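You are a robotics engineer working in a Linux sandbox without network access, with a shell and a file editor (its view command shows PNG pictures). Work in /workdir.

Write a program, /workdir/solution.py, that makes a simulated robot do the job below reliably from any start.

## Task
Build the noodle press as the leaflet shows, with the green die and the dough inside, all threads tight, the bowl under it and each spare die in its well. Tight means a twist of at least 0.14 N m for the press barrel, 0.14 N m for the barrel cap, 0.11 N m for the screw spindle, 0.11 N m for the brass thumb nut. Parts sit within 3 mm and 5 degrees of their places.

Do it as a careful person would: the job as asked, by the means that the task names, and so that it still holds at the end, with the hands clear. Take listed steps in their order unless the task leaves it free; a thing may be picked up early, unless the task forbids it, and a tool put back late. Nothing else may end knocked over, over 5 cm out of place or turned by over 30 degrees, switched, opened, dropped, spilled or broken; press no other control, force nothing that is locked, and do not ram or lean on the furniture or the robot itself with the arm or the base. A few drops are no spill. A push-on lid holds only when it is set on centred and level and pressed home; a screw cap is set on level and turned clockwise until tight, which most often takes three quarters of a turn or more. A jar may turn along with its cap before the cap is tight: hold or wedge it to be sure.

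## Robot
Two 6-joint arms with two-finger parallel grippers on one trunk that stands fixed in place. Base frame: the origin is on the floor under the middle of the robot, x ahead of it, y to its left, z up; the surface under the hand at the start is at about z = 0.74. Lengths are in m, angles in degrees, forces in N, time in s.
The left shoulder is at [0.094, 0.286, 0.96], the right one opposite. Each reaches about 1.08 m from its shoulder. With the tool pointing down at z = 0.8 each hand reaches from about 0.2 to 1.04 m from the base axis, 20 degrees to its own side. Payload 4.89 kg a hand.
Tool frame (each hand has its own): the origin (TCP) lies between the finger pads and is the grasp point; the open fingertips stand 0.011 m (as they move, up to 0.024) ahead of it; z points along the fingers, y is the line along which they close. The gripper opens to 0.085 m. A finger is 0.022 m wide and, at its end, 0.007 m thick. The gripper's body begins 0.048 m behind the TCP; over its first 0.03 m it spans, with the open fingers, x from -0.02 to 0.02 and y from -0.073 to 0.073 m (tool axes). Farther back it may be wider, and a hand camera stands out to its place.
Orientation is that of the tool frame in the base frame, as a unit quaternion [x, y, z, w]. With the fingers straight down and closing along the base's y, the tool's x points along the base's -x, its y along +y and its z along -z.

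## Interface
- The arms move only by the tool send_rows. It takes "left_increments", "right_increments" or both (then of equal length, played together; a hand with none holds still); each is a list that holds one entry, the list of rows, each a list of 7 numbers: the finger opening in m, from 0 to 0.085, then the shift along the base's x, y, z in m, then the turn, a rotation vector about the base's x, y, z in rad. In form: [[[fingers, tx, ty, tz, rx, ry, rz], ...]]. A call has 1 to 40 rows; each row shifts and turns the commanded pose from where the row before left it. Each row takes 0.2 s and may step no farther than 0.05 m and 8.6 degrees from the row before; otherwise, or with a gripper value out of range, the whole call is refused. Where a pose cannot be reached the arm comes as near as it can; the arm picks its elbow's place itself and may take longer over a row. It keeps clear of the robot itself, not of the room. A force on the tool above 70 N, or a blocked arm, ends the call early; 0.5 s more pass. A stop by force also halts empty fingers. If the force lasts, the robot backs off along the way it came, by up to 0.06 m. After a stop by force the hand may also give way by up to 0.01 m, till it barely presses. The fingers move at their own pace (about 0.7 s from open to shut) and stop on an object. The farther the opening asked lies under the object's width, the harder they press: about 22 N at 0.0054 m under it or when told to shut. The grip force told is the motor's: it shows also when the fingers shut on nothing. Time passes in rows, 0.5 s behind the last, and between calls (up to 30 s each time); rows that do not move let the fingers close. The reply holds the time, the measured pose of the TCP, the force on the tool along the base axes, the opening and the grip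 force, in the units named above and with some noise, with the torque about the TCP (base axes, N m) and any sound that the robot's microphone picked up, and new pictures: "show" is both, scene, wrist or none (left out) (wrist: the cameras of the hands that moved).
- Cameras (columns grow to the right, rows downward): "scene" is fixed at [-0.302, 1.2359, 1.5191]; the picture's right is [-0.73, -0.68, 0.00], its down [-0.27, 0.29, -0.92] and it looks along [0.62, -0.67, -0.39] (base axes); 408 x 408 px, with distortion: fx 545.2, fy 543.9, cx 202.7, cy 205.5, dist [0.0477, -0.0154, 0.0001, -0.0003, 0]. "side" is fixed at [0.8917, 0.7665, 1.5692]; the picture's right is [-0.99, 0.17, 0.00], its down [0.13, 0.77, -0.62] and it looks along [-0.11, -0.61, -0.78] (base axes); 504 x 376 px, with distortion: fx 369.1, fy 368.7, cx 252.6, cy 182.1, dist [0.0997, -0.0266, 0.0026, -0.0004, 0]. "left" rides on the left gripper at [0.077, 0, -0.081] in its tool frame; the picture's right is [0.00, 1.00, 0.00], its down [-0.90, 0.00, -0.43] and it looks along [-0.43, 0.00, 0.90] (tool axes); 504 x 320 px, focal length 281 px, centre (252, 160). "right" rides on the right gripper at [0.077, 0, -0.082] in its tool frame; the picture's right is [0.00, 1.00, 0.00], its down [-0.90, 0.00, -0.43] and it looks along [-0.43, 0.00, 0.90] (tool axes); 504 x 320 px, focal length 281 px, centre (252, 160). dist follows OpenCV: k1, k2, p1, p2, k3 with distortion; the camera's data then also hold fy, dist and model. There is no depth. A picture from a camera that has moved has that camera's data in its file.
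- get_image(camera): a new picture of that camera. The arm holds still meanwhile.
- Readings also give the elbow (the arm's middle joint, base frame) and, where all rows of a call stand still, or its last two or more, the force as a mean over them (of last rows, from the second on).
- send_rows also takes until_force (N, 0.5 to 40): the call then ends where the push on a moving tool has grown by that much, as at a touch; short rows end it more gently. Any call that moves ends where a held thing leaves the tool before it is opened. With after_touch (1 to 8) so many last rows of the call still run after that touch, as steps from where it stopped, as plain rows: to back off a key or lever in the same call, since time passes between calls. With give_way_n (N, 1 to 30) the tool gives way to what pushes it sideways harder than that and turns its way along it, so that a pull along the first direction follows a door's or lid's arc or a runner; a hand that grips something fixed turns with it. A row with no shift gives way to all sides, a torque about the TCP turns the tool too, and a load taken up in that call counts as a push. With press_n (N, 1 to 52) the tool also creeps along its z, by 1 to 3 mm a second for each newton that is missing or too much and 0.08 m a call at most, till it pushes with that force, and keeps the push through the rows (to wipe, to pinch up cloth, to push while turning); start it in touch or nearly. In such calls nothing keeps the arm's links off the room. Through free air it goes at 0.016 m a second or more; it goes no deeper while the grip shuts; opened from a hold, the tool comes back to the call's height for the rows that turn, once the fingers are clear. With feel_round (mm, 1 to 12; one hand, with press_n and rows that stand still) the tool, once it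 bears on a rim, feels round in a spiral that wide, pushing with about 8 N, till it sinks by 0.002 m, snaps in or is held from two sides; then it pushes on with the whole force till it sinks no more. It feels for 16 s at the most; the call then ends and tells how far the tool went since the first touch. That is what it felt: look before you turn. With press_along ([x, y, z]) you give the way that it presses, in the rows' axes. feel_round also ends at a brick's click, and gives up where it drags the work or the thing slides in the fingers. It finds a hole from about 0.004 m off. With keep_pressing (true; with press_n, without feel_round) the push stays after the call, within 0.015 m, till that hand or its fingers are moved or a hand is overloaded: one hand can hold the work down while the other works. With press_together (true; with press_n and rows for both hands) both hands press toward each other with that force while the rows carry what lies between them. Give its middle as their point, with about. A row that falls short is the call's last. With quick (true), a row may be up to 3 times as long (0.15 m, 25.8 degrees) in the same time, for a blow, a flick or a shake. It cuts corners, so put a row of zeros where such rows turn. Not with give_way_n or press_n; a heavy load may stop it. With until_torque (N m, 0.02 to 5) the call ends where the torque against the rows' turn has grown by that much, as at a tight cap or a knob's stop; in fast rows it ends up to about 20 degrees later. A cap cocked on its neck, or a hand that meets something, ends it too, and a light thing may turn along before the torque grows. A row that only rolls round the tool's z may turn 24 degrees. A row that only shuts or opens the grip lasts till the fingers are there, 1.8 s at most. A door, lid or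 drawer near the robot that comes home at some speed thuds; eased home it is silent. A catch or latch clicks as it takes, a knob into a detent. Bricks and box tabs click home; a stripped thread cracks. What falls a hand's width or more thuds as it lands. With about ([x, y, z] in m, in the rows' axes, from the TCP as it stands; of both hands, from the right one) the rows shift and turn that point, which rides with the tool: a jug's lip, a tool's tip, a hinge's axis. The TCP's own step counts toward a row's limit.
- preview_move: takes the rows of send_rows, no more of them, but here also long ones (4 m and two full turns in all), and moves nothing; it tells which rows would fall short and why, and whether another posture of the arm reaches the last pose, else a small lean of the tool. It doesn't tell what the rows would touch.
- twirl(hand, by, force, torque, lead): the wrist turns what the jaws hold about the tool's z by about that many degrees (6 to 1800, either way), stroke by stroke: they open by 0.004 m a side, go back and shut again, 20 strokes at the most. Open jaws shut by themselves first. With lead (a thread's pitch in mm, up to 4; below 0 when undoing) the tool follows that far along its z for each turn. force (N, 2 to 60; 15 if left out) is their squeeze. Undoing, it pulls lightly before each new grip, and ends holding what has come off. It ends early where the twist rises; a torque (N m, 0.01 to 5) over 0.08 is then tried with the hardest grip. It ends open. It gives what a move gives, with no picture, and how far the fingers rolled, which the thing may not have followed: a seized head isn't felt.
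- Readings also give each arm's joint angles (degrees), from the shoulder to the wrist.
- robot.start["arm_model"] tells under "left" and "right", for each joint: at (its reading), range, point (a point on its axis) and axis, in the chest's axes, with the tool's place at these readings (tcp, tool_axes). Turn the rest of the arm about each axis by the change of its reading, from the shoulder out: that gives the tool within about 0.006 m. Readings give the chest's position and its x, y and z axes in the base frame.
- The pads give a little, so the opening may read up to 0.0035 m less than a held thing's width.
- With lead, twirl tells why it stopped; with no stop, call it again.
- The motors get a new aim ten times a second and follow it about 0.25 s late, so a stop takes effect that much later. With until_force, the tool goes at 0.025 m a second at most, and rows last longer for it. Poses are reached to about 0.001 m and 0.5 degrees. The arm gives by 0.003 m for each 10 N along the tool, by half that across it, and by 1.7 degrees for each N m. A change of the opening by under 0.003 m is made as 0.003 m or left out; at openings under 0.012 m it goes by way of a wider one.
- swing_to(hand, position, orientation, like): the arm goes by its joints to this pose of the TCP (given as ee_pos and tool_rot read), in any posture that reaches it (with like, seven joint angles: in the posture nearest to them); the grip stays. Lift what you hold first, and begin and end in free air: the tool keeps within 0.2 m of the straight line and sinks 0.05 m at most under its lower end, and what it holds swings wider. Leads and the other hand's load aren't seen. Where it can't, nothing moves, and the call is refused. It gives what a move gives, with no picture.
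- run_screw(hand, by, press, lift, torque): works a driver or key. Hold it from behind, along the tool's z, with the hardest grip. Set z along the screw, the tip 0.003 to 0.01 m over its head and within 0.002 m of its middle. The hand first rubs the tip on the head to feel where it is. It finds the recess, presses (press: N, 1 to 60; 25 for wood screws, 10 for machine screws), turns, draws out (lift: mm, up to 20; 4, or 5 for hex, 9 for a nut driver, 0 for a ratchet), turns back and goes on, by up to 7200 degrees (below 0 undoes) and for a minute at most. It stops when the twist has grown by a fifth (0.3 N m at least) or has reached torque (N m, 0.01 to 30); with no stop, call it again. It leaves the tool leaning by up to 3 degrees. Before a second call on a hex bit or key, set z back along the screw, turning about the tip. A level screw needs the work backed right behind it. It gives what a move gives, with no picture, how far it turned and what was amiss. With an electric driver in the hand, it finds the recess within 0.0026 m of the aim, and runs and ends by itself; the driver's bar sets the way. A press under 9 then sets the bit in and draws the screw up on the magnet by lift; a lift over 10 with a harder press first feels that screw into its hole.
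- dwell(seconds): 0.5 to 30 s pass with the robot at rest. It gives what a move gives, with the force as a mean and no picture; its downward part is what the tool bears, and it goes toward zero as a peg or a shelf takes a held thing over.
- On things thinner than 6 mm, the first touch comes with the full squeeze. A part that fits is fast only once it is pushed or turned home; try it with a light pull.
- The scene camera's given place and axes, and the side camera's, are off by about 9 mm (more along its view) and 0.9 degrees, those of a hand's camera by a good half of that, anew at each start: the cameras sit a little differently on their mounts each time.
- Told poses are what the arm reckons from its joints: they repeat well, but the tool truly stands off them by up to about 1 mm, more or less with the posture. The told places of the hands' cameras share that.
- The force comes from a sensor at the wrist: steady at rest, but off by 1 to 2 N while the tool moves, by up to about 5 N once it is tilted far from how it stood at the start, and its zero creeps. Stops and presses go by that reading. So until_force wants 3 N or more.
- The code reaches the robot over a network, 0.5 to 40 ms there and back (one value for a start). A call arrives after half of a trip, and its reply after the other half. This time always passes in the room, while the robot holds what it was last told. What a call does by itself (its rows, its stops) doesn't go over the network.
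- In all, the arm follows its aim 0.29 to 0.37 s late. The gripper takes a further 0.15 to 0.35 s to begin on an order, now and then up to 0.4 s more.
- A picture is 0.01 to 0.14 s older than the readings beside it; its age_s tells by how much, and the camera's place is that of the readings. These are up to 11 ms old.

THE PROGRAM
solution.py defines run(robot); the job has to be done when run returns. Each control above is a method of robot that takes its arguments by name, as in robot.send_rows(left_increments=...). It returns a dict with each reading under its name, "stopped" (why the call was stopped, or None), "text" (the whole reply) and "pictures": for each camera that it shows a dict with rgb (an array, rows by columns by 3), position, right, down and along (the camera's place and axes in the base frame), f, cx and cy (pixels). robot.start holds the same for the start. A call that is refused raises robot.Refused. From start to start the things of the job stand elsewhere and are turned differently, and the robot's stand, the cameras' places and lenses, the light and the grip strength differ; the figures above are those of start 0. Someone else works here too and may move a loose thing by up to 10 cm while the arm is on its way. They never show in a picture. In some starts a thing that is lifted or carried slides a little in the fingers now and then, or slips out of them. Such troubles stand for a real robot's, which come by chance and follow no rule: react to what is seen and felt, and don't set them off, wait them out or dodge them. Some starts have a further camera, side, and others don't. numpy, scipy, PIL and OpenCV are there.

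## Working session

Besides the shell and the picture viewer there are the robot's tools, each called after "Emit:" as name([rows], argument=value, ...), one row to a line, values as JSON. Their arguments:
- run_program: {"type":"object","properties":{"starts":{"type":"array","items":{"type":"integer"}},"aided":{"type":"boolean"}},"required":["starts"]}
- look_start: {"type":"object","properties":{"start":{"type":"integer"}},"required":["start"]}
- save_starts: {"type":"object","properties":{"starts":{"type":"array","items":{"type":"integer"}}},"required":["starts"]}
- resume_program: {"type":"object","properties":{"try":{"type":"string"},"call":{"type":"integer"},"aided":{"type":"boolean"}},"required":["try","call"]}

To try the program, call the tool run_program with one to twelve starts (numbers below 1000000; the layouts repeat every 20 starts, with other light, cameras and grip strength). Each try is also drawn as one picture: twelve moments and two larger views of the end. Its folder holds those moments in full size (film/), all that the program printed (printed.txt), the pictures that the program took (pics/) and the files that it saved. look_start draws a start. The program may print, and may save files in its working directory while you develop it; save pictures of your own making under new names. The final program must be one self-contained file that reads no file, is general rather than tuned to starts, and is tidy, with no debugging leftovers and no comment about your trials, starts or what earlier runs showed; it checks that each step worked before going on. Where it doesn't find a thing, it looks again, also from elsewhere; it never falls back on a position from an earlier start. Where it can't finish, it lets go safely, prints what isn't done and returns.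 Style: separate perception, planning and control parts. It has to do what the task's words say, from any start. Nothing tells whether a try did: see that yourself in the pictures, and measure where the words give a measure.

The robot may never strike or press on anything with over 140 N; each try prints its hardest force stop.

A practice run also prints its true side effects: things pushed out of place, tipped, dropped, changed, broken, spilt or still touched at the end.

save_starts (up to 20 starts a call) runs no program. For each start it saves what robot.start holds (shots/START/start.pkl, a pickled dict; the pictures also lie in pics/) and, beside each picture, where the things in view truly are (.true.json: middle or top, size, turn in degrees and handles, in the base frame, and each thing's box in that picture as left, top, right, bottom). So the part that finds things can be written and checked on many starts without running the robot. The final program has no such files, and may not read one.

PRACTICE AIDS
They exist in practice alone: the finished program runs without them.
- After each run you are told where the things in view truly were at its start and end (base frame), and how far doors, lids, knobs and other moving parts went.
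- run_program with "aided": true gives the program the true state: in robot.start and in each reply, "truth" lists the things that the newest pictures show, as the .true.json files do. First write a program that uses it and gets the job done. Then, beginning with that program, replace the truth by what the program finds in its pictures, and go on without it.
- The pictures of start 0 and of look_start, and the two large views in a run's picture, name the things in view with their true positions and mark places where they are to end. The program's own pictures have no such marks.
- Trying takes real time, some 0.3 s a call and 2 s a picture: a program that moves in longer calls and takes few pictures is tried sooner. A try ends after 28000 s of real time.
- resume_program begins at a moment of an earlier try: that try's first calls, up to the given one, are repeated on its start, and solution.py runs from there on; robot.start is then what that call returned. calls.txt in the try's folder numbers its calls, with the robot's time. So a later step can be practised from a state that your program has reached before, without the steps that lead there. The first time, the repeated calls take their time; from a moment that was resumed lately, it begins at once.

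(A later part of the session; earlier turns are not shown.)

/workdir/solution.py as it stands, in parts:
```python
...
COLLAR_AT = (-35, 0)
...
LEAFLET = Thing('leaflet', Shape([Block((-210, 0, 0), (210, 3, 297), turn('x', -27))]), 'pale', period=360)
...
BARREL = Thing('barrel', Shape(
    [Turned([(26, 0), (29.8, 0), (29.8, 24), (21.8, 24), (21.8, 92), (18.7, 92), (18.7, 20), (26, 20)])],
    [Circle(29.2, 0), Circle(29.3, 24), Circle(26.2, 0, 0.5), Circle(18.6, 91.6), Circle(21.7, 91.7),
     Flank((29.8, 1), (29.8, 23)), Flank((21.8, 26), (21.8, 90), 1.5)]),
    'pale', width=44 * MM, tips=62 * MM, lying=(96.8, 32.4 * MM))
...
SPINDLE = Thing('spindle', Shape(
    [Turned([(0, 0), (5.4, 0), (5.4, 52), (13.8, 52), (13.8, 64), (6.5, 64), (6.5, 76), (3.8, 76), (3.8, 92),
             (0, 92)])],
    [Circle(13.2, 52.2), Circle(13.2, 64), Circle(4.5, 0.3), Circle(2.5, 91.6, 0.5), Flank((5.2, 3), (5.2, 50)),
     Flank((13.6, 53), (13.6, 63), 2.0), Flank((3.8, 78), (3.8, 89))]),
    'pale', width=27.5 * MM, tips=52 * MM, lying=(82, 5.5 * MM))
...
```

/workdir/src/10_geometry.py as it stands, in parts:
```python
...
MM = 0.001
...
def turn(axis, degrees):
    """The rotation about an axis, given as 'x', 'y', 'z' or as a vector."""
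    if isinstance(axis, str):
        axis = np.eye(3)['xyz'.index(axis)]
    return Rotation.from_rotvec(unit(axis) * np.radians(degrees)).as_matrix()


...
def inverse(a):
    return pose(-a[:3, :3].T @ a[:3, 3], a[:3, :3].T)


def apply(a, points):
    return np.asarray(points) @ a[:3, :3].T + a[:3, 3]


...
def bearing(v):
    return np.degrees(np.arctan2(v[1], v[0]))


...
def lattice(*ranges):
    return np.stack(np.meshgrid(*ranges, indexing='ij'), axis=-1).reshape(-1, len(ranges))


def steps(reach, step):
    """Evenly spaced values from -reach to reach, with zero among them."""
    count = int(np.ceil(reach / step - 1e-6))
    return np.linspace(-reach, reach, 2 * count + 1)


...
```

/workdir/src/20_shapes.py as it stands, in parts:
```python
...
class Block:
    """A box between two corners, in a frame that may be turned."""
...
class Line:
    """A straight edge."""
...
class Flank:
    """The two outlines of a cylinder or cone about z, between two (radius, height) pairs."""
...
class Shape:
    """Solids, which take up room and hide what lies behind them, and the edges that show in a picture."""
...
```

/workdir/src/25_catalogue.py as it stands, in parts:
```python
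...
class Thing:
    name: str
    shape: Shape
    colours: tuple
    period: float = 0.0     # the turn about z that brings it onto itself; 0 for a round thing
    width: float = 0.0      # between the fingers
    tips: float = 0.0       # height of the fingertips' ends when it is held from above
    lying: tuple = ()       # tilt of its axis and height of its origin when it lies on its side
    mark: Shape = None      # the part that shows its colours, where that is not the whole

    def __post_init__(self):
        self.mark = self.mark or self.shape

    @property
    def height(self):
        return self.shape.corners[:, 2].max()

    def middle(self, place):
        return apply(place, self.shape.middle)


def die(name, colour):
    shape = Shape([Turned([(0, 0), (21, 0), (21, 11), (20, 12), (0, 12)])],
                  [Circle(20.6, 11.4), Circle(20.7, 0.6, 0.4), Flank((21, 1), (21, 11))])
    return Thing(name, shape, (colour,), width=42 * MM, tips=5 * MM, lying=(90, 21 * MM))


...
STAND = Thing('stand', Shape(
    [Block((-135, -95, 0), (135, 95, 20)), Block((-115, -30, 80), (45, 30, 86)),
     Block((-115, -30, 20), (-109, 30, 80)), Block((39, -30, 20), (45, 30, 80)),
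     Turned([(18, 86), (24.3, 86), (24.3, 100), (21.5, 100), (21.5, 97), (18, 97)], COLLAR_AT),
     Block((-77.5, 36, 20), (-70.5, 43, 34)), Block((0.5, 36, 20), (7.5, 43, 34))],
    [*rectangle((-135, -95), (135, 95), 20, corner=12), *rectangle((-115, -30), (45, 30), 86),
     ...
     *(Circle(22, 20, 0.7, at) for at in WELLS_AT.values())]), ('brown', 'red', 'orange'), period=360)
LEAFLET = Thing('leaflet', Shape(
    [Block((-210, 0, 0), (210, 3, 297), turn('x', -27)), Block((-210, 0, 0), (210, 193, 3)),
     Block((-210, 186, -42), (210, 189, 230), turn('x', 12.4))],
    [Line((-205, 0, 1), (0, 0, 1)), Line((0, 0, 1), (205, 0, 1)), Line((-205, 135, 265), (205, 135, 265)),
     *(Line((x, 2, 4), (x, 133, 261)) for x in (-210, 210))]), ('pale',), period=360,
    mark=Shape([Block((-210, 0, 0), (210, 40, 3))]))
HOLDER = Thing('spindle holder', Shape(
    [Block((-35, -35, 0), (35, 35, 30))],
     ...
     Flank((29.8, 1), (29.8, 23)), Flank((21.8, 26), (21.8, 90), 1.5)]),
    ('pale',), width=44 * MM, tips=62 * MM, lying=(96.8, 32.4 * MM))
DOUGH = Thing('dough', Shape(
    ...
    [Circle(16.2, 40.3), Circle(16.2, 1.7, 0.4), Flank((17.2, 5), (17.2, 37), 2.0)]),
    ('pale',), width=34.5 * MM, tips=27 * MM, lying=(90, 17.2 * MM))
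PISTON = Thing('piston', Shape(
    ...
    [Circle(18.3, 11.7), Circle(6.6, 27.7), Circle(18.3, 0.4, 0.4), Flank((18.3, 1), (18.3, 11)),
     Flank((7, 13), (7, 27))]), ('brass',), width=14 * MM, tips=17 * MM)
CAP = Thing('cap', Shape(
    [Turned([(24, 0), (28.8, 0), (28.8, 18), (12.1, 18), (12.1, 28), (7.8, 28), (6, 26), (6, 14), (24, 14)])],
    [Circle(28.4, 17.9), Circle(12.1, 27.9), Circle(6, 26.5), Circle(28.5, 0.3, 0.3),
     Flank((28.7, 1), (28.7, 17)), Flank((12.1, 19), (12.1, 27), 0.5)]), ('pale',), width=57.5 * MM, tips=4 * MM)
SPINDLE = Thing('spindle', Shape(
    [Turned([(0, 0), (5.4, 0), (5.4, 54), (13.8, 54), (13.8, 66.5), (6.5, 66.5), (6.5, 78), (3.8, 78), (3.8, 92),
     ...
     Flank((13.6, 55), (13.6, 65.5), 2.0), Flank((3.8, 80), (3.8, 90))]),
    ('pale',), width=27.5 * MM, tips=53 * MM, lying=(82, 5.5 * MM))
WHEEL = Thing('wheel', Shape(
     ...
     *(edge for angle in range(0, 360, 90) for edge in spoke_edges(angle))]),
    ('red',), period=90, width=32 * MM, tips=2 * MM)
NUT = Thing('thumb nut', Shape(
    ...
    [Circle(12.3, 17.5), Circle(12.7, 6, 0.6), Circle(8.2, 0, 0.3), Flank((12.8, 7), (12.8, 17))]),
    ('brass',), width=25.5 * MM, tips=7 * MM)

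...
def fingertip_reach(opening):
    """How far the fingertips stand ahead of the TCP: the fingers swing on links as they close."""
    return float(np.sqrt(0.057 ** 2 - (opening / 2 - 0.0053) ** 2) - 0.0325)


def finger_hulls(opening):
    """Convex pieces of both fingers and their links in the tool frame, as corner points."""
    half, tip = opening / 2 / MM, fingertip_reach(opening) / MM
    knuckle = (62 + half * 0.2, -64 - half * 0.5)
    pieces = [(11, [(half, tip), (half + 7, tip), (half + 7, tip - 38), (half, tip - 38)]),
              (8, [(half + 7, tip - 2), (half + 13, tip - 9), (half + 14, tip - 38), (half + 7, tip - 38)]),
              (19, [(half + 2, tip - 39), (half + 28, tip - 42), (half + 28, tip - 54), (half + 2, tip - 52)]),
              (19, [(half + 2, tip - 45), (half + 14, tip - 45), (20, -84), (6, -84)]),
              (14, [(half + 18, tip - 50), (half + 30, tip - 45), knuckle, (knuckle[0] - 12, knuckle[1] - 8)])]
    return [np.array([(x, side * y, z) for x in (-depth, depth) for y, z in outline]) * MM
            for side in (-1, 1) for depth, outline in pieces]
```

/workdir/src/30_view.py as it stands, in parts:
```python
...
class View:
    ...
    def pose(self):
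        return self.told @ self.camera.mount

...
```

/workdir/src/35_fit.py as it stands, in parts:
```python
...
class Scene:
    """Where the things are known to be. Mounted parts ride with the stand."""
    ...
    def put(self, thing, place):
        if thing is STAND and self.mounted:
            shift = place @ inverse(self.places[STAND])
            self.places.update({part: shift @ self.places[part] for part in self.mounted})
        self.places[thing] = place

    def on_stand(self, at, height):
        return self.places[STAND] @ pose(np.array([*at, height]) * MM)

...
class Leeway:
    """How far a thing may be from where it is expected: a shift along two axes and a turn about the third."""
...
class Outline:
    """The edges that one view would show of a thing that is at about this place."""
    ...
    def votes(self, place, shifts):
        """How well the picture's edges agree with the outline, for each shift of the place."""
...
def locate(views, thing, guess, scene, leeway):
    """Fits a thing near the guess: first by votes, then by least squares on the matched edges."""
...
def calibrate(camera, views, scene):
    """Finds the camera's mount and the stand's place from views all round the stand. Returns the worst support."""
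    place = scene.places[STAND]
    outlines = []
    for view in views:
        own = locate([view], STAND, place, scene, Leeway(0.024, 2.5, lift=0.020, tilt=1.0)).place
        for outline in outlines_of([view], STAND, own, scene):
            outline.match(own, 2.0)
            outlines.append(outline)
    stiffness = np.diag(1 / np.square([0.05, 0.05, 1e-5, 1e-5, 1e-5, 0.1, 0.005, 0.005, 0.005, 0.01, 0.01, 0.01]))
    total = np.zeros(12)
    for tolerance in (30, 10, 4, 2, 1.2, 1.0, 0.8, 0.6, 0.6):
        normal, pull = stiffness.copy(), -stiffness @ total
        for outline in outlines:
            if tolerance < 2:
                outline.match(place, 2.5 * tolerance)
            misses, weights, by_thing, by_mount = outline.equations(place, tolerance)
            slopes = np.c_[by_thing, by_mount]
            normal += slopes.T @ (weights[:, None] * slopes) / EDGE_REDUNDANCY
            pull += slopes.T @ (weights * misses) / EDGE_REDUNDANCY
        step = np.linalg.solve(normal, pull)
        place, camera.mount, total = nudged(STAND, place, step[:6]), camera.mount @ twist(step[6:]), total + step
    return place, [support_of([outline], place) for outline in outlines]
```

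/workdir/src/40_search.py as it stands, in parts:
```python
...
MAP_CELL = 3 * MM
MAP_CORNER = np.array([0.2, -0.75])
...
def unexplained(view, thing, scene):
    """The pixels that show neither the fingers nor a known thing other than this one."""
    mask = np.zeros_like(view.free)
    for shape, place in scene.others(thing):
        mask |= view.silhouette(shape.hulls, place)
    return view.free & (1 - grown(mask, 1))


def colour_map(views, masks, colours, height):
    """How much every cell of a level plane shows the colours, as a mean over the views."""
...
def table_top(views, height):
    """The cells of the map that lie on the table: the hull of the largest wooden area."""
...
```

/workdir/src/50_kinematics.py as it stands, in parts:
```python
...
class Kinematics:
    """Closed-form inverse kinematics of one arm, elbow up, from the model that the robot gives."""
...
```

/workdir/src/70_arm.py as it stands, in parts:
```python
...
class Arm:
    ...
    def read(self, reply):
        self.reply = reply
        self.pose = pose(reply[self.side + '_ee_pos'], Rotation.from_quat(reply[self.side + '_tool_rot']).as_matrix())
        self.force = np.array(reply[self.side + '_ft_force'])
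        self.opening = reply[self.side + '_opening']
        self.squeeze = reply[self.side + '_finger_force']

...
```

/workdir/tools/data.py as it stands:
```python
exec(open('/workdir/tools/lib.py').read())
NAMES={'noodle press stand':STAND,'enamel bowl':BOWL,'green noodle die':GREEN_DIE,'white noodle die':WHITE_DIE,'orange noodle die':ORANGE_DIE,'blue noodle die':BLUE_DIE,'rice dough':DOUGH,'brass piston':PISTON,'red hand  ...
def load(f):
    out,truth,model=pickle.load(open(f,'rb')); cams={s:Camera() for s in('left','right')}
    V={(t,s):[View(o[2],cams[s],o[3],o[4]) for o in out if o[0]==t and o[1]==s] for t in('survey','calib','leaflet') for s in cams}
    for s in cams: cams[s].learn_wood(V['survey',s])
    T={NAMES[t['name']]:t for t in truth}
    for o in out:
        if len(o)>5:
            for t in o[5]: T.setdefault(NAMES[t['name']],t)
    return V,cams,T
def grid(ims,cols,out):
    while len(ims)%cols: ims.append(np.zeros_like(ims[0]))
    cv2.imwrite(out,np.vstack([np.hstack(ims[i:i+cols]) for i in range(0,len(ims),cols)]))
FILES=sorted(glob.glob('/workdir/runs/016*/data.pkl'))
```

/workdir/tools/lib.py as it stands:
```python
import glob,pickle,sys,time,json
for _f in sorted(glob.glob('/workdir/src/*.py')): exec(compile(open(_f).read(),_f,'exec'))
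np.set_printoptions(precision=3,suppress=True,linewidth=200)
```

View /workdir/view/b.png

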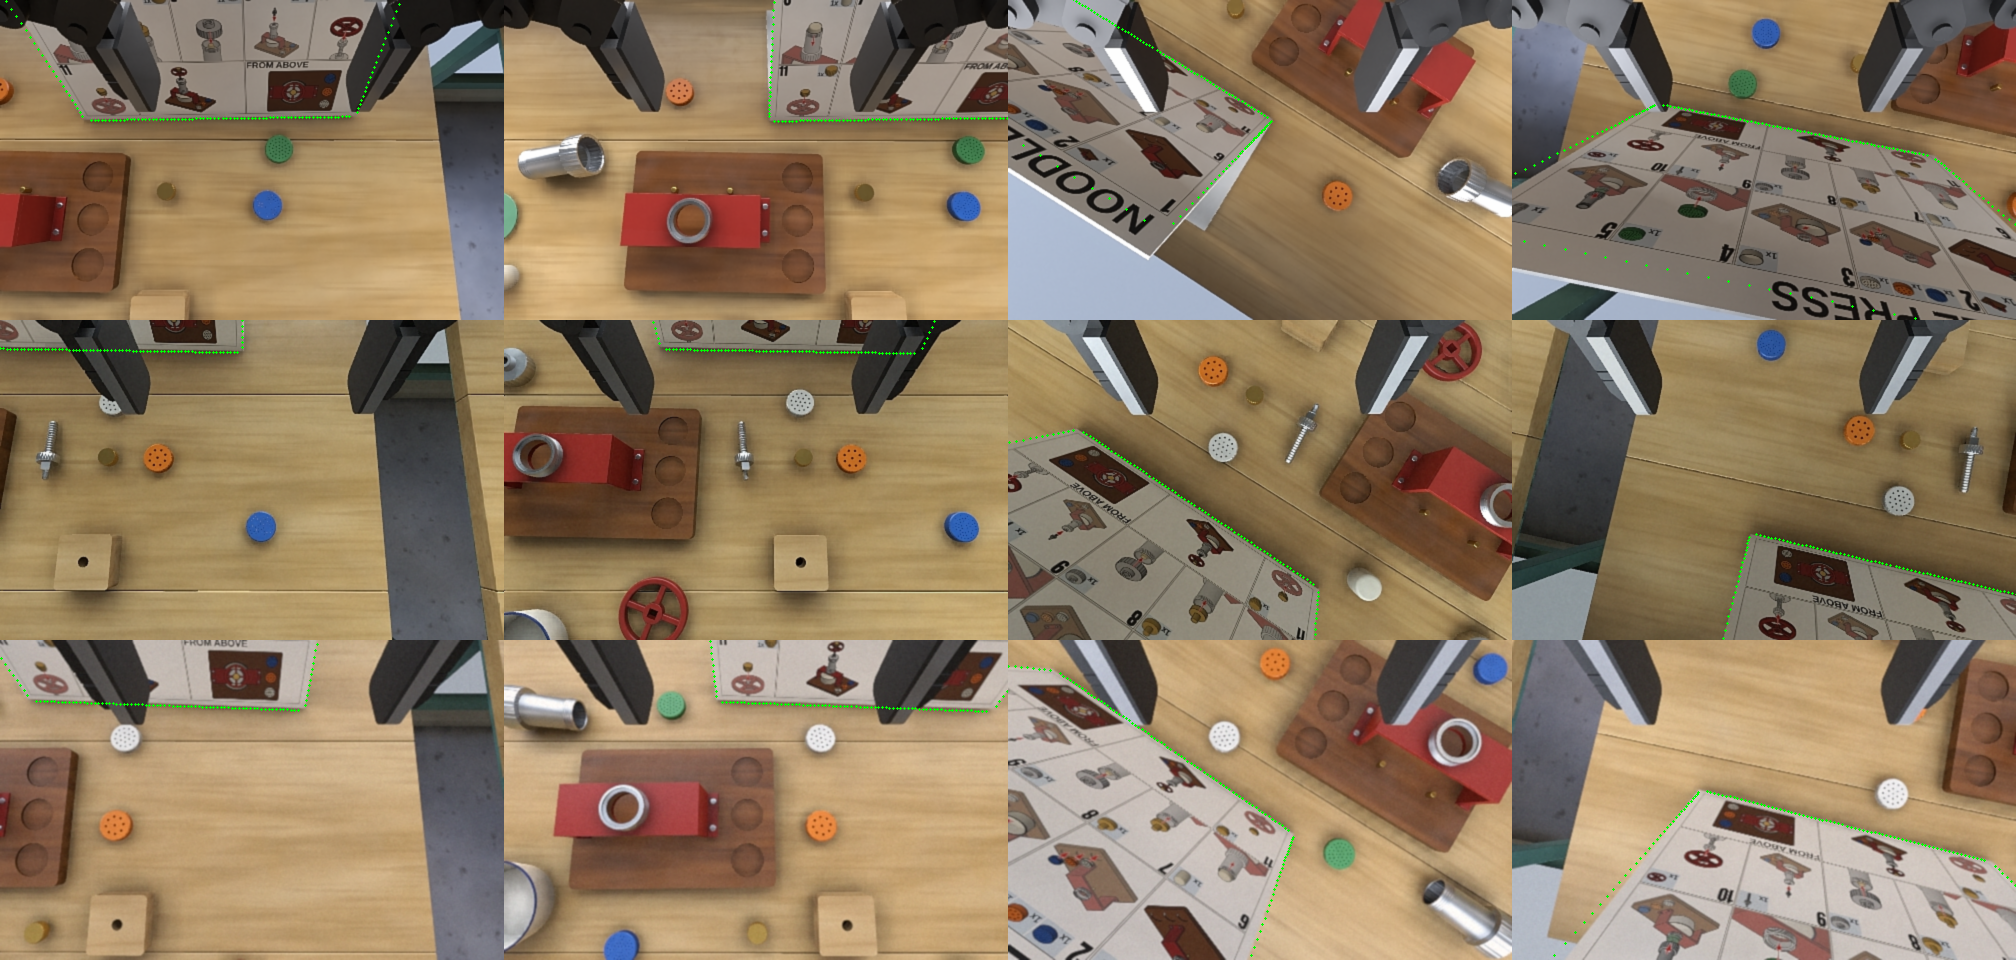

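```bash
cd /workdir && cat > tools/lf2.py <<'EOF'
exec(open('/workdir/tools/data.py').read())
ims=[]
for f in FILES:
    V,cams,T=load(f); views=V['survey','left']+V['survey','right']
    c=colour_map(views,[v.free for v in views],('wood',),.74); top=table_top(views,.74)
    im=cv2.cvtColor((c*255).astype(np.uint8),cv2.COLOR_GRAY2BGR); im[top==0]=im[top==0]//2+np.array([100,0,0],np.uint8)
    t=T[LEAFLET]; P=pose([*t['centre'][:2],.74],turn('z',t['yaw']))@pose([0,-.0965,0])
    q=((apply(P,np.array([[-.21,0,0],[.21,0,0],[.21,.193,0],[-.21,.193,0]]))[:,:2]-MAP_CORNER)/MAP_CELL).astype(np.int32)
    cv2.polylines(im,[q],True,(0,0,255),1); ims.append(im); print(t['size'],end='')
grid(ims,5,'view/a.png')
EOF
python3 tools/lf2.py
```

```text
[0.42, 0.193, 0.265][0.42, 0.193, 0.265][0.42, 0.193, 0.265][0.42, 0.193, 0.265][0.42, 0.193, 0.265][0.42, 0.193, 0.265][0.42, 0.193, 0.265][0.42, 0.193, 0.265][0.42, 0.193, 0.265][0.42, 0.193, 0.265]
```

View /workdir/view/a.png

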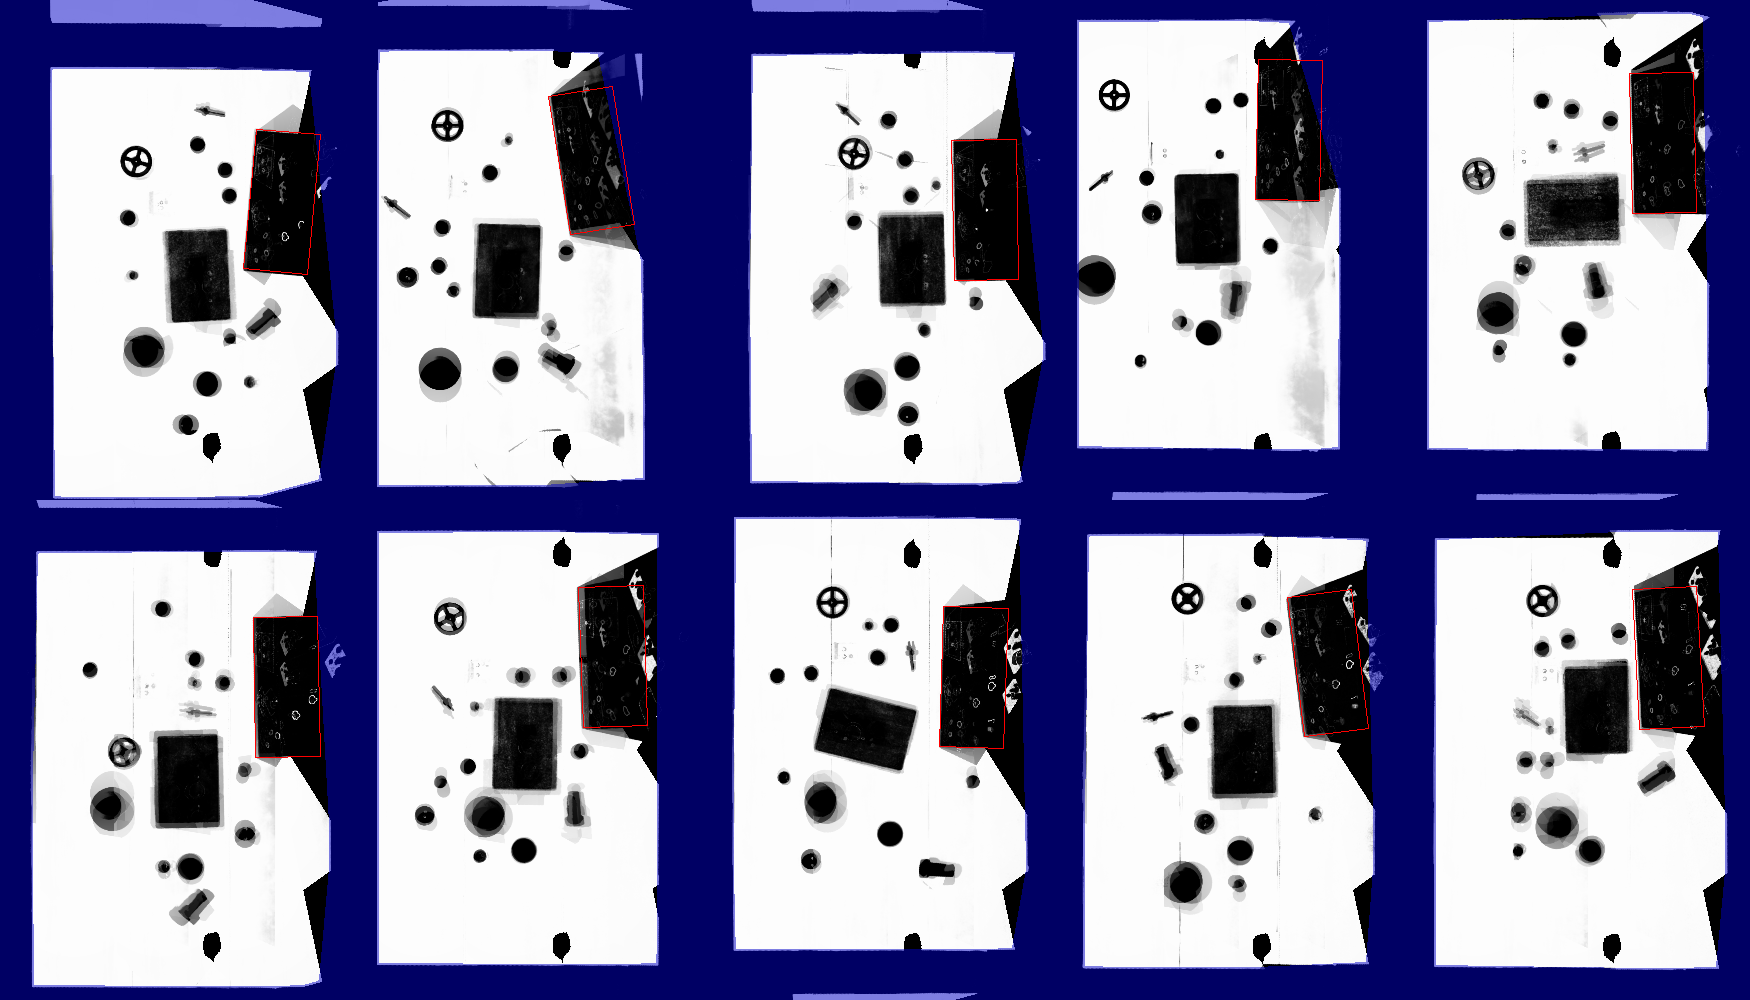

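```bash
cd /workdir && cat > tools/lf3.py <<'EOF'
exec(open('/workdir/tools/data.py').read())
tot={}
for f in FILES:
    V,cams,T=load(f); m,pl=pickle.load(open(f[:-8]+'fit.pkl','rb'))
    for s in cams: cams[s].mount=m[s]; cams[s].calibrated=True
    t=T[LEAFLET]; P=pose([*t['centre'][:2],.74],turn('z',t['yaw']))@pose([0,-.0965,0])
    for y in range(110,190,4):
        for z in range(250,280,3):
            sh=Shape([Block((0,0,-2),(1,1,-1))],[Line((-205,y,z),(205,y,z)),*(Line((x,y*.3,z*.3),(x,y,z)) for x in(-210,210))])
            th=Thing('x',sh,())
            for v in V['survey','right'][2:]+V['leaflet','right']:
                o=Outline(v,th,P,Scene(.74))
                if len(o.points)>3: tot[y,z]=tot.get((y,z),0)+o.votes(P,np.zeros((1,3)))[0]
print(sorted(((round(v),k) for k,v in tot.items()),reverse=True)[:12])
EOF
python3 tools/lf3.py
```

```text
[(142893, (138, 250)), (137619, (142, 256)), (135257, (142, 253)), (132038, (146, 262)), (129894, (150, 268)), (129893, (138, 253)), (129622, (142, 259)), (127237, (150, 271)), (126369, (146, 265)), (125938, (146, 259)), (122414, (150, 265)), (121669, (142, 250))]
```

```bash
cd /workdir && python3 - <<'EOF'
s=open('src/25_catalogue.py').read()
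a=s.index("LEAFLET = Thing("); b=s.index("HOLDER = Thing(")
s=s[:a]+"""LEAFLET = Thing('leaflet', Shape(
    [Block((-210, 0, 0), (210, 3, 304), turn('x', -29.2)), Block((-210, 0, 0), (210, 193, 3)),
     Block((-210, 187, -32), (210, 190, 236), turn('x', 9.6))],
    [Line((-205, 0, 1), (0, 0, 1)), Line((0, 0, 1), (205, 0, 1)), Line((-205, 148, 265), (205, 148, 265), 0.3),
     *(Line((x, 2, 4), (x, 100, 179)) for x in (-210, 210))]), ('pale',), period=360)
"""+s[b:]
open('src/25_catalogue.py','w').write(s)
s=open('src/35_fit.py').read()
s=s.replace("Leeway(0.024, 2.5, lift=0.020, tilt=1.0)","Leeway(0.024, 2.5, lift=0.024, tilt=1.0)")
open('src/35_fit.py','w').write(s)
s=open('src/40_search.py').read()
s+='''

def find_leaflet(views, scene):
    """The leaflet faces the robot: it is a wide block that is not wood, with wood before it and at its sides."""
    masks = [unexplained(view, LEAFLET, scene) for view in views]
    wood = colour_map(views, masks, ('wood',), scene.table)
    other = colour_map(views, masks, [colour for colour in HUES if colour != 'wood'], scene.table) * scene.top
    across, cell = steps(0.2, 0.01), MAP_CELL
    areas = [(other, lattice(across, np.arange(0.005, 0.09, 0.01))),
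             (wood, lattice(across, np.arange(-0.035, 0, 0.01))),
             (wood, lattice([-0.24, -0.22, 0.22, 0.24], [-0.005, 0.005, 0.015]))]
    guess, best = None, 0.0
    for yaw in -90 + steps(45, 3):
        fit = 0
        for colour, points in areas:
            kernel = np.zeros((171, 171), np.float32)
            columns, rows = np.round(points @ turn('z', yaw)[:2, :2].T / cell).astype(int).T + 85
            kernel[rows, columns] = 1 / len(points)
            fit = fit + cv2.filter2D(colour, -1, kernel, borderType=cv2.BORDER_CONSTANT) / len(areas)
        if fit.max() > best:
            row, column = np.unravel_index(fit.argmax(), fit.shape)
            guess, best = pose([*(MAP_CORNER + cell * np.array([column, row])), scene.table], turn('z', yaw)), fit.max()
    return locate(views, LEAFLET, guess, scene, Leeway(0.03, 4.0)).place, float(best)
'''
open('src/40_search.py','w').write(s)
EOF
cat > tools/lf4.py <<'EOF'
exec(open('/workdir/tools/data.py').read())
for f in FILES:
    t0=time.time(); V,cams,T=load(f); m,pl=pickle.load(open(f[:-8]+'fit.pkl','rb')); scene=Scene(.74); views=V['survey','left']+V['survey','right']; scene.top=table_top(views,.74)
    scene.put(STAND,pl['stand']); t=T[LEAFLET]; P=pose([*t['centre'][:2],.74],turn('z',t['yaw']))@pose([0,-.0965,0])
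    p,s=find_leaflet(views,scene); print(f[-12:-9],round(s,2),(inverse(P)@p)[:3,3]*1e3,round(bearing((inverse(P)@p)[:3,0]),1),round(time.time()-t0,1))
EOF
python3 tools/lf4.py
```

```text
100 0.97 [-4.15  -2.497 -0.007] 0.5 3.3
101 0.95 [ 3.892  3.514 -0.005] 0.5 2.6
102 0.94 [-4.361  2.88   0.014] -0.3 3.2
103 0.92 [-5.607  0.341  0.002] 0.0 3.7
104 0.95 [2.345 2.123 0.004] -1.6 3.0
105 0.96 [ 1.856 -2.471  0.007] -0.2 2.3
106 0.94 [ 6.317  3.006 -0.001] 0.1 2.5
107 0.96 [-0.349 -0.685  0.016] -0.2 3.3
108 0.96 [ 0.329 -5.955  0.001] 0.1 3.9
109 0.92 [9.15  3.238 0.013] -0.0 3.1
```

```bash
cd /workdir && cat tools/table.py; cat > tools/layouts.py <<'EOF'
exec(open('/workdir/tools/data.py').read())
def layout(i):
    T={}
    for f in glob.glob(f'/workdir/shots/{i}/pics/*.true.json'):
        d=json.load(open(f)); d=d if isinstance(d,list) else d.get('things',d)
        for t in d: T.setdefault(NAMES[t['name']],t)
    scene=Scene(.74)
    for th,t in T.items():
        c=np.array(t['centre'])
        if th is LEAFLET: P=pose([*c[:2],.74],turn('z',t['yaw']))@pose([0,-.0965,0])
        elif th in(BARREL,SPINDLE):
            R=turn('z',t['yaw'])@turn('y',t['tilt']); P=pose(c-R[:,2]*th.height/2,R)
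        else: P=pose([*c[:2],.74],turn('z',t['yaw']))
        scene.places[th]=P
    return scene,T
MODEL=pickle.load(open('/workdir/shots/10/start.pkl','rb'))['arm_model']
KIN={k:Kinematics(MODEL[k],np.array([0,0,.96])) for k in('left','right')}
if __name__=='__main__' and len(sys.argv)>1 and sys.argv[1]=='show':
    for i in range(20):
        sc,T=layout(i); c=sc.on_stand(COLLAR_AT,0)[:3,3]; f=sc.on_stand((-35,-108),0)[:3,3]
        print(i,len(T),'stand',sc.places[STAND][:2,3],round(T[STAND]['yaw']),'collar',[round(float(np.linalg.norm((c-k.base)[:2])),3) for k in KIN.values()],'front',[round(float(np.linalg.norm((f-k.base)[:2])),3) for k in KIN.values()],'missing',[t.name for t in NAMES.values() if t not in T])
    print({k:v for k,v in T[BARREL].items()})
EOF
python3 tools/layouts.py show
```

```text
import json,pickle,glob,numpy as np
for s in range(20):
    d=pickle.load(open(f'shots/{s}/start.pkl','rb'))
    T={}
    for f in glob.glob(f'shots/{s}/pics/*.true.json'):
        for t in json.load(open(f))['things']: T[t['name']]=t
    print('START',s,list(d['pictures']),d['left_ee_pos'],d['right_ee_pos'],d['chest position'], d['pictures']['scene']['position'],d['pictures']['scene']['rgb'].shape, d['pictures']['left']['f'],d['pictures']['right']['f'])
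    print('   '+' | '.join(f"{n.replace(' noodle','').replace('noodle press ','')} {t['centre'][0]:.2f},{t['centre'][1]:.2f}"+(f",{t['yaw']:.0f}" if t['tilt'] or 'stand' in n else '') for n,t in sorted(T.items())), T['noodle press stand']['foot_top_z'])
0 15 stand [0.796 0.075] -93 collar [0.8, 0.908] front [0.7, 0.827] missing ['leaflet']
1 15 stand [0.675 0.059] -89 collar [0.696, 0.801] front [0.603, 0.72] missing ['leaflet']
2 15 stand [0.834 0.029] -91 collar [0.853, 0.913] front [0.755, 0.825] missing ['leaflet']
3 15 stand [ 0.669 -0.092] -91 collar [0.774, 0.71] front [0.691, 0.62] missing ['leaflet']
4 15 stand [ 0.717 -0.123] 179 collar [0.88, 0.753] front [0.819, 0.803] missing ['leaflet']
5 15 stand [0.762 0.089] -91 collar [0.762, 0.889] front [0.663, 0.807] missing ['leaflet']
6 16 stand [ 0.723 -0.017] -89 collar [0.775, 0.794] front [0.686, 0.705] missing []
7 16 stand [ 0.697 -0.061] 14 collar [0.777, 0.698] front [0.865, 0.675] missing []
8 16 stand [0.78  0.002] -91 collar [0.816, 0.853] front [0.722, 0.765] missing []
9 15 stand [ 0.787 -0.122] -91 collar [0.887, 0.8] front [0.799, 0.704] missing ['leaflet']
10 16 stand [0.694 0.009] -98 collar [0.741, 0.789] front [0.643, 0.716] missing []
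11 16 stand [ 0.695 -0.109] -85 collar [0.802, 0.72] front [0.727, 0.623] missing []
12 16 stand [ 0.719 -0.091] -86 collar [0.811, 0.751] front [0.732, 0.654] missing []
13 15 stand [ 0.701 -0.045] -88 collar [0.771, 0.76] front [0.686, 0.669] missing ['leaflet']
14 15 stand [ 0.77 -0.12] -90 collar [0.871, 0.785] front [0.786, 0.689] missing ['leaflet']
15 15 stand [0.81  0.012] 90 collar [0.871, 0.849] front [0.966, 0.945] missing ['leaflet']
16 15 stand [ 0.77 -0.07] -90 collar [0.843, 0.808] front [0.755, 0.715] missing ['leaflet']
17 14 stand [0.803 0.015] -84 collar [0.827, 0.876] front [0.738, 0.781] missing ['saucer', 'leaflet']
18 16 stand [ 0.761 -0.069] 90 collar [0.875, 0.769] front [0.964, 0.869] missing []
19 15 stand [ 0.742 -0.017] -93 collar [0.793, 0.812] front [0.699, 0.727] missing ['leaflet']
{'name': 'press barrel', 'centre': [0.58, 0.426, 0.767], 'size': [0.06, 0.06, 0.092], 'yaw': 149.0, 'tilt': 97, 'foot_top_z': [0.732, 0.802], 'box': [284, 282, 327, 311]}
```

```bash
cd /workdir
python3 - <<'EOF'
s=open('src/25_catalogue.py').read()
s=s.replace("""    lying: tuple = ()       # tilt of its axis and height of its origin when it lies on its side
""","""    waists: tuple = ()      # the width and the height, in millimetres, of each band that the fingers can take
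    lying: tuple = ()       # tilt of its axis and height of its origin when it lies on its side
""")
s=s.replace("tips=5 * MM, lying=(90, 21 * MM))","tips=6 * MM, waists=((42, 9),), lying=(90, 21 * MM))")
s=s.replace("tips=62 * MM, lying=(96.8, 32.4 * MM))","tips=62 * MM, waists=((44, 50),), lying=(96.8, 32.4 * MM))")
s=s.replace("tips=27 * MM, lying=(90, 17.2 * MM))","tips=27 * MM, waists=((34.5, 24),), lying=(90, 17.2 * MM))")
s=s.replace("""Flank((7, 13), (7, 27))]), ('brass',), width=14 * MM, tips=17 * MM)""","""Flank((7, 13), (7, 27))]),
    ('brass',), width=14 * MM, tips=17 * MM, waists=((14, 23), (36.8, 7)), lying=(90, 18.4 * MM))""")
s=s.replace("""Flank((12.1, 19), (12.1, 27), 0.5)]), ('pale',), width=57.5 * MM, tips=4 * MM)""","""Flank((12.1, 19), (12.1, 27), 0.5)]),
    ('pale',), width=57.5 * MM, tips=4 * MM, waists=((57.5, 12),), lying=(90, 28.8 * MM))""")
s=s.replace("tips=53 * MM, lying=(82, 5.5 * MM))","tips=53 * MM, waists=((27.5, 60),), lying=(82, 5.5 * MM))")
s=s.replace("('red',), period=90, width=32 * MM, tips=2 * MM)","('red',), period=90, width=32.5 * MM, tips=2 * MM)")
s=s.replace("('brass',), width=25.5 * MM, tips=7 * MM)","('brass',), width=25.5 * MM, tips=7 * MM, waists=((25.5, 13),), lying=(90, 12.9 * MM))")
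a=s.index("def finger_hulls")
s=s[:a]+'''def finger_pieces(opening):
    """A finger's pad, its back and its links: half their width along x and their outline in y and z, in millimetres."""
    half, tip = opening / 2 / MM, fingertip_reach(opening) / MM
    knuckle = (62 + half * 0.2, -64 - half * 0.5)
    return [(11, [(half, tip), (half + 7, tip), (half + 7, tip - 38), (half, tip - 38)]),
            (8, [(half + 7, tip - 2), (half + 13, tip - 9), (half + 14, tip - 38), (half + 7, tip - 38)]),
            (19, [(half + 2, tip - 39), (half + 28, tip - 42), (half + 28, tip - 54), (half + 2, tip - 52)]),
            (19, [(half + 2, tip - 45), (half + 14, tip - 45), (20, -84), (6, -84)]),
            (14, [(half + 18, tip - 50), (half + 30, tip - 45), knuckle, (knuckle[0] - 12, knuckle[1] - 8)])]


def finger_hulls(opening):
    """Convex pieces of both fingers in the tool frame, as corner points."""
    return [np.array([(x, side * y, z) for x in (-depth, depth) for y, z in outline]) * MM
            for side in (-1, 1) for depth, outline in finger_pieces(opening)]


'''
open('src/25_catalogue.py','w').write(s)
EOF
sed -n 1,60p runs/010_start10/printed.txt; ls runs/011_start10/pics runs/012_start10/pics runs/013_start10/pics| head -60; cat runs/012_start10/printed.txt | cut -c1-400 | head -40
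```

```text
   truth rice dough [0.64, 0.426, 0.761] -7.0 0
grip dough [640.3 426.2  50.5] F [-0.5  0.3  1. ] M [-0.06 -0.08  0.01] open 0.0336 0.6 None
held [640.3 426.2  50.5] F [-0.6  0.2  0.7] M [-0.03 -0.09  0.  ] open 0.0336 0.8 None
   truth rice dough [0.698, 0.042, 0.949] -5.0 1
carried [698.6  42.4 240.9] F [-0.4  0.2  0.1] M [-0.02 -0.06  0.01] open 0.0336 0.3 None
touch [698.5  42.3 208.6] F [0.1 0.3 0. ] M [-0.04  0.   -0.01] open 0.0336 1.0 None
  bottom 158.3
   | left joints allow a turn about the tool's z of: [160.0, -180.0]
   truth rice dough [0.699, 0.042, 0.87] -3.0 0
grip piston [507.9 131.9  41.5] F [-0.4  0.2  0.9] M [-0.04 -0.04  0.  ] open 0.0139 40.8 None
   truth brass piston [0.698, 0.043, 0.944] 145.0 0
touch [698.5  42.7 208.1] F [-0.3  0.  -0.1] M [-0.01 -0.06 -0.01] open 0.0139 40.9 None
  bottom 166.6
   | left joints allow a turn about the tool's z of: [160.0, -180.0]
   truth brass piston [0.698, 0.043, 0.905] 141.0 0
   truth rice dough [0.699, 0.042, 0.87] -3.0 0
grip cap [727.7 215.4  23.4] F [-0.9  0.5  1.5] M [-0.05 -0.06  0.  ] open 0.0576 40.3 None
   truth barrel cap [0.698, 0.042, 0.944] -61.0 0
touch [698.   43.3 201.7] F [-0.3  0.6 -1.8] M [-0.02  0.    0.01] open 0.0576 40.4 stopped in row 8 (left hand): the force on the tool changed by as much as was asked; the commanded pose now lies on the row's line, as far along as the tool got
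  bottom 178.4
twirl [698.3  42.7 195.5] F [-0.1  0.6  0.6] M [-0.08 -0.01  0.  ] open 0.072 0.0 None
   | fingers rolled: 1040.0 | strokes: 7
['stopped', 'text', 'clock', 'chest position', 'chest axes', 'fingers rolled', 'strokes', 'truth', 'pictures']
   truth barrel cap [0.698, 0.043, 0.924] -22.0 0
   truth press barrel [0.698, 0.043, 0.875] -154.0 0
   truth noodle press stand [0.693, 0.008, 0.79] -99.0 0
twirl [698.3  42.9 196.1] F [-0.4  0.2  0.8] M [-0.03 -0.06  0.  ] open 0.0725 0.0 the twist at the wrist rose to the torque asked for
   | fingers rolled: 29.0 | strokes: 2 | stopped: the twist at the wrist rose to the torque asked for
['stopped', 'text', 'clock', 'chest position', 'chest axes', 'fingers rolled', 'strokes', 'truth', 'pictures']
   truth barrel cap [0.698, 0.043, 0.923] -58.0 0
   truth press barrel [0.698, 0.043, 0.875] -158.0 0
   truth noodle press stand [0.693, 0.008, 0.79] -99.0 0
runs/011_start10/pics:
196_left.json
196_left.png
204_right.json
204_right.png

runs/012_start10/pics:
206_right.json
206_right.png
214_right.json
214_right.png
218_right.json
218_right.png
222_right.json
222_right.png
230_right.json
230_right.png
234_right.json
234_right.png
238_right.json
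238_right.png
239_right.json
239_right.png
240_right.json
240_right.png
242_right.json
242_right.png
243_right.json
243_right.png
244_right.json
244_right.png

runs/013_start10/pics:
245_right.json
245_right.png
248_right.json
248_right.png
251_right.json
251_right.png
255_right.json
255_right.png
262_right.json
262_right.png
266_right.json
266_right.png
268_right.json
268_right.png
276_right.json
276_right.png
277_right.json
277_right.png
280_right.json
280_right.png
284_right.json
284_right.png
293_right.json
293_right.png
297_right.json
297_right.png
298_right.json
grip spindle [523.1  -4.9  26.9] F [ 4.5 -3.5  2.7] M [0.15 0.38 0.3 ] open 0.0276 40.6 None
   truth screw spindle [0.517, 0.017, 0.852] 148.0 82
   truth screw spindle [0.534, -0.19, 0.824] 92.0 0
touch [ 535.6 -179.3   75.2] F [-0.5  2.7  0.9] M [-0.22 -0.03  0.07] open 0.0276 40.8 stopped in row 19 (right hand): the force on the tool changed by as much as was asked; the commanded pose now lies on the row's line, as far along as the tool got
 tip 5.400000000000034
   truth screw spindle [0.534, -0.191, 0.791] 92.0 0
grip spindle [ 535.2 -191.1   81. ] F [1.5 0.  1.7] M [-0.03  0.18  0.  ] open 0.0271 40.6 None
   truth screw spindle [0.534, -0.191, 0.841] 92.0 1
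   truth screw spindle [0.697, 0.043, 0.991] 92.0 1
touch [699.1  43.3 268.6] F [1.7 0.2 1.4] M [-0.08  0.2  -0.01] open 0.0271 40.9 stopped in row 8 (right hand): the force on the tool changed by as much as was asked; the commanded pose now lies on the row's line, as far along as the tool got
  bottom 192.8
twirl [698.1  42.8 257.8] F [1.7 0.1 1.1] M [-0.01  0.23 -0.01] open 0.0413 0.1 None
   | fingers rolled: 1040.0 | strokes: 7
['stopped', 'text', 'clock', 'chest position', 'chest axes', 'fingers rolled', 'strokes', 'truth', 'pictures']
   truth screw spindle [0.698, 0.043, 0.968] 134.0 0
   truth barrel cap [0.698, 0.043, 0.923] -58.0 0
   not seen piston
twirl [698.3  43.  257.5] F [ 1.2 -0.2  0.6] M [0.03 0.16 0.  ] open 0.0413 0.0 the twist at the wrist rose to the torque asked for
   | fingers rolled: 29.0 | strokes: 2 | stopped: the twist at the wrist rose to the torque asked for
['stopped', 'text', 'clock', 'chest position', 'chest axes', 'fingers rolled', 'strokes', 'truth', 'pictures']
   truth screw spindle [0.698, 0.043, 0.967] 97.0 0
   truth barrel cap [0.698, 0.043, 0.923] -58.0 0
   not seen piston
```

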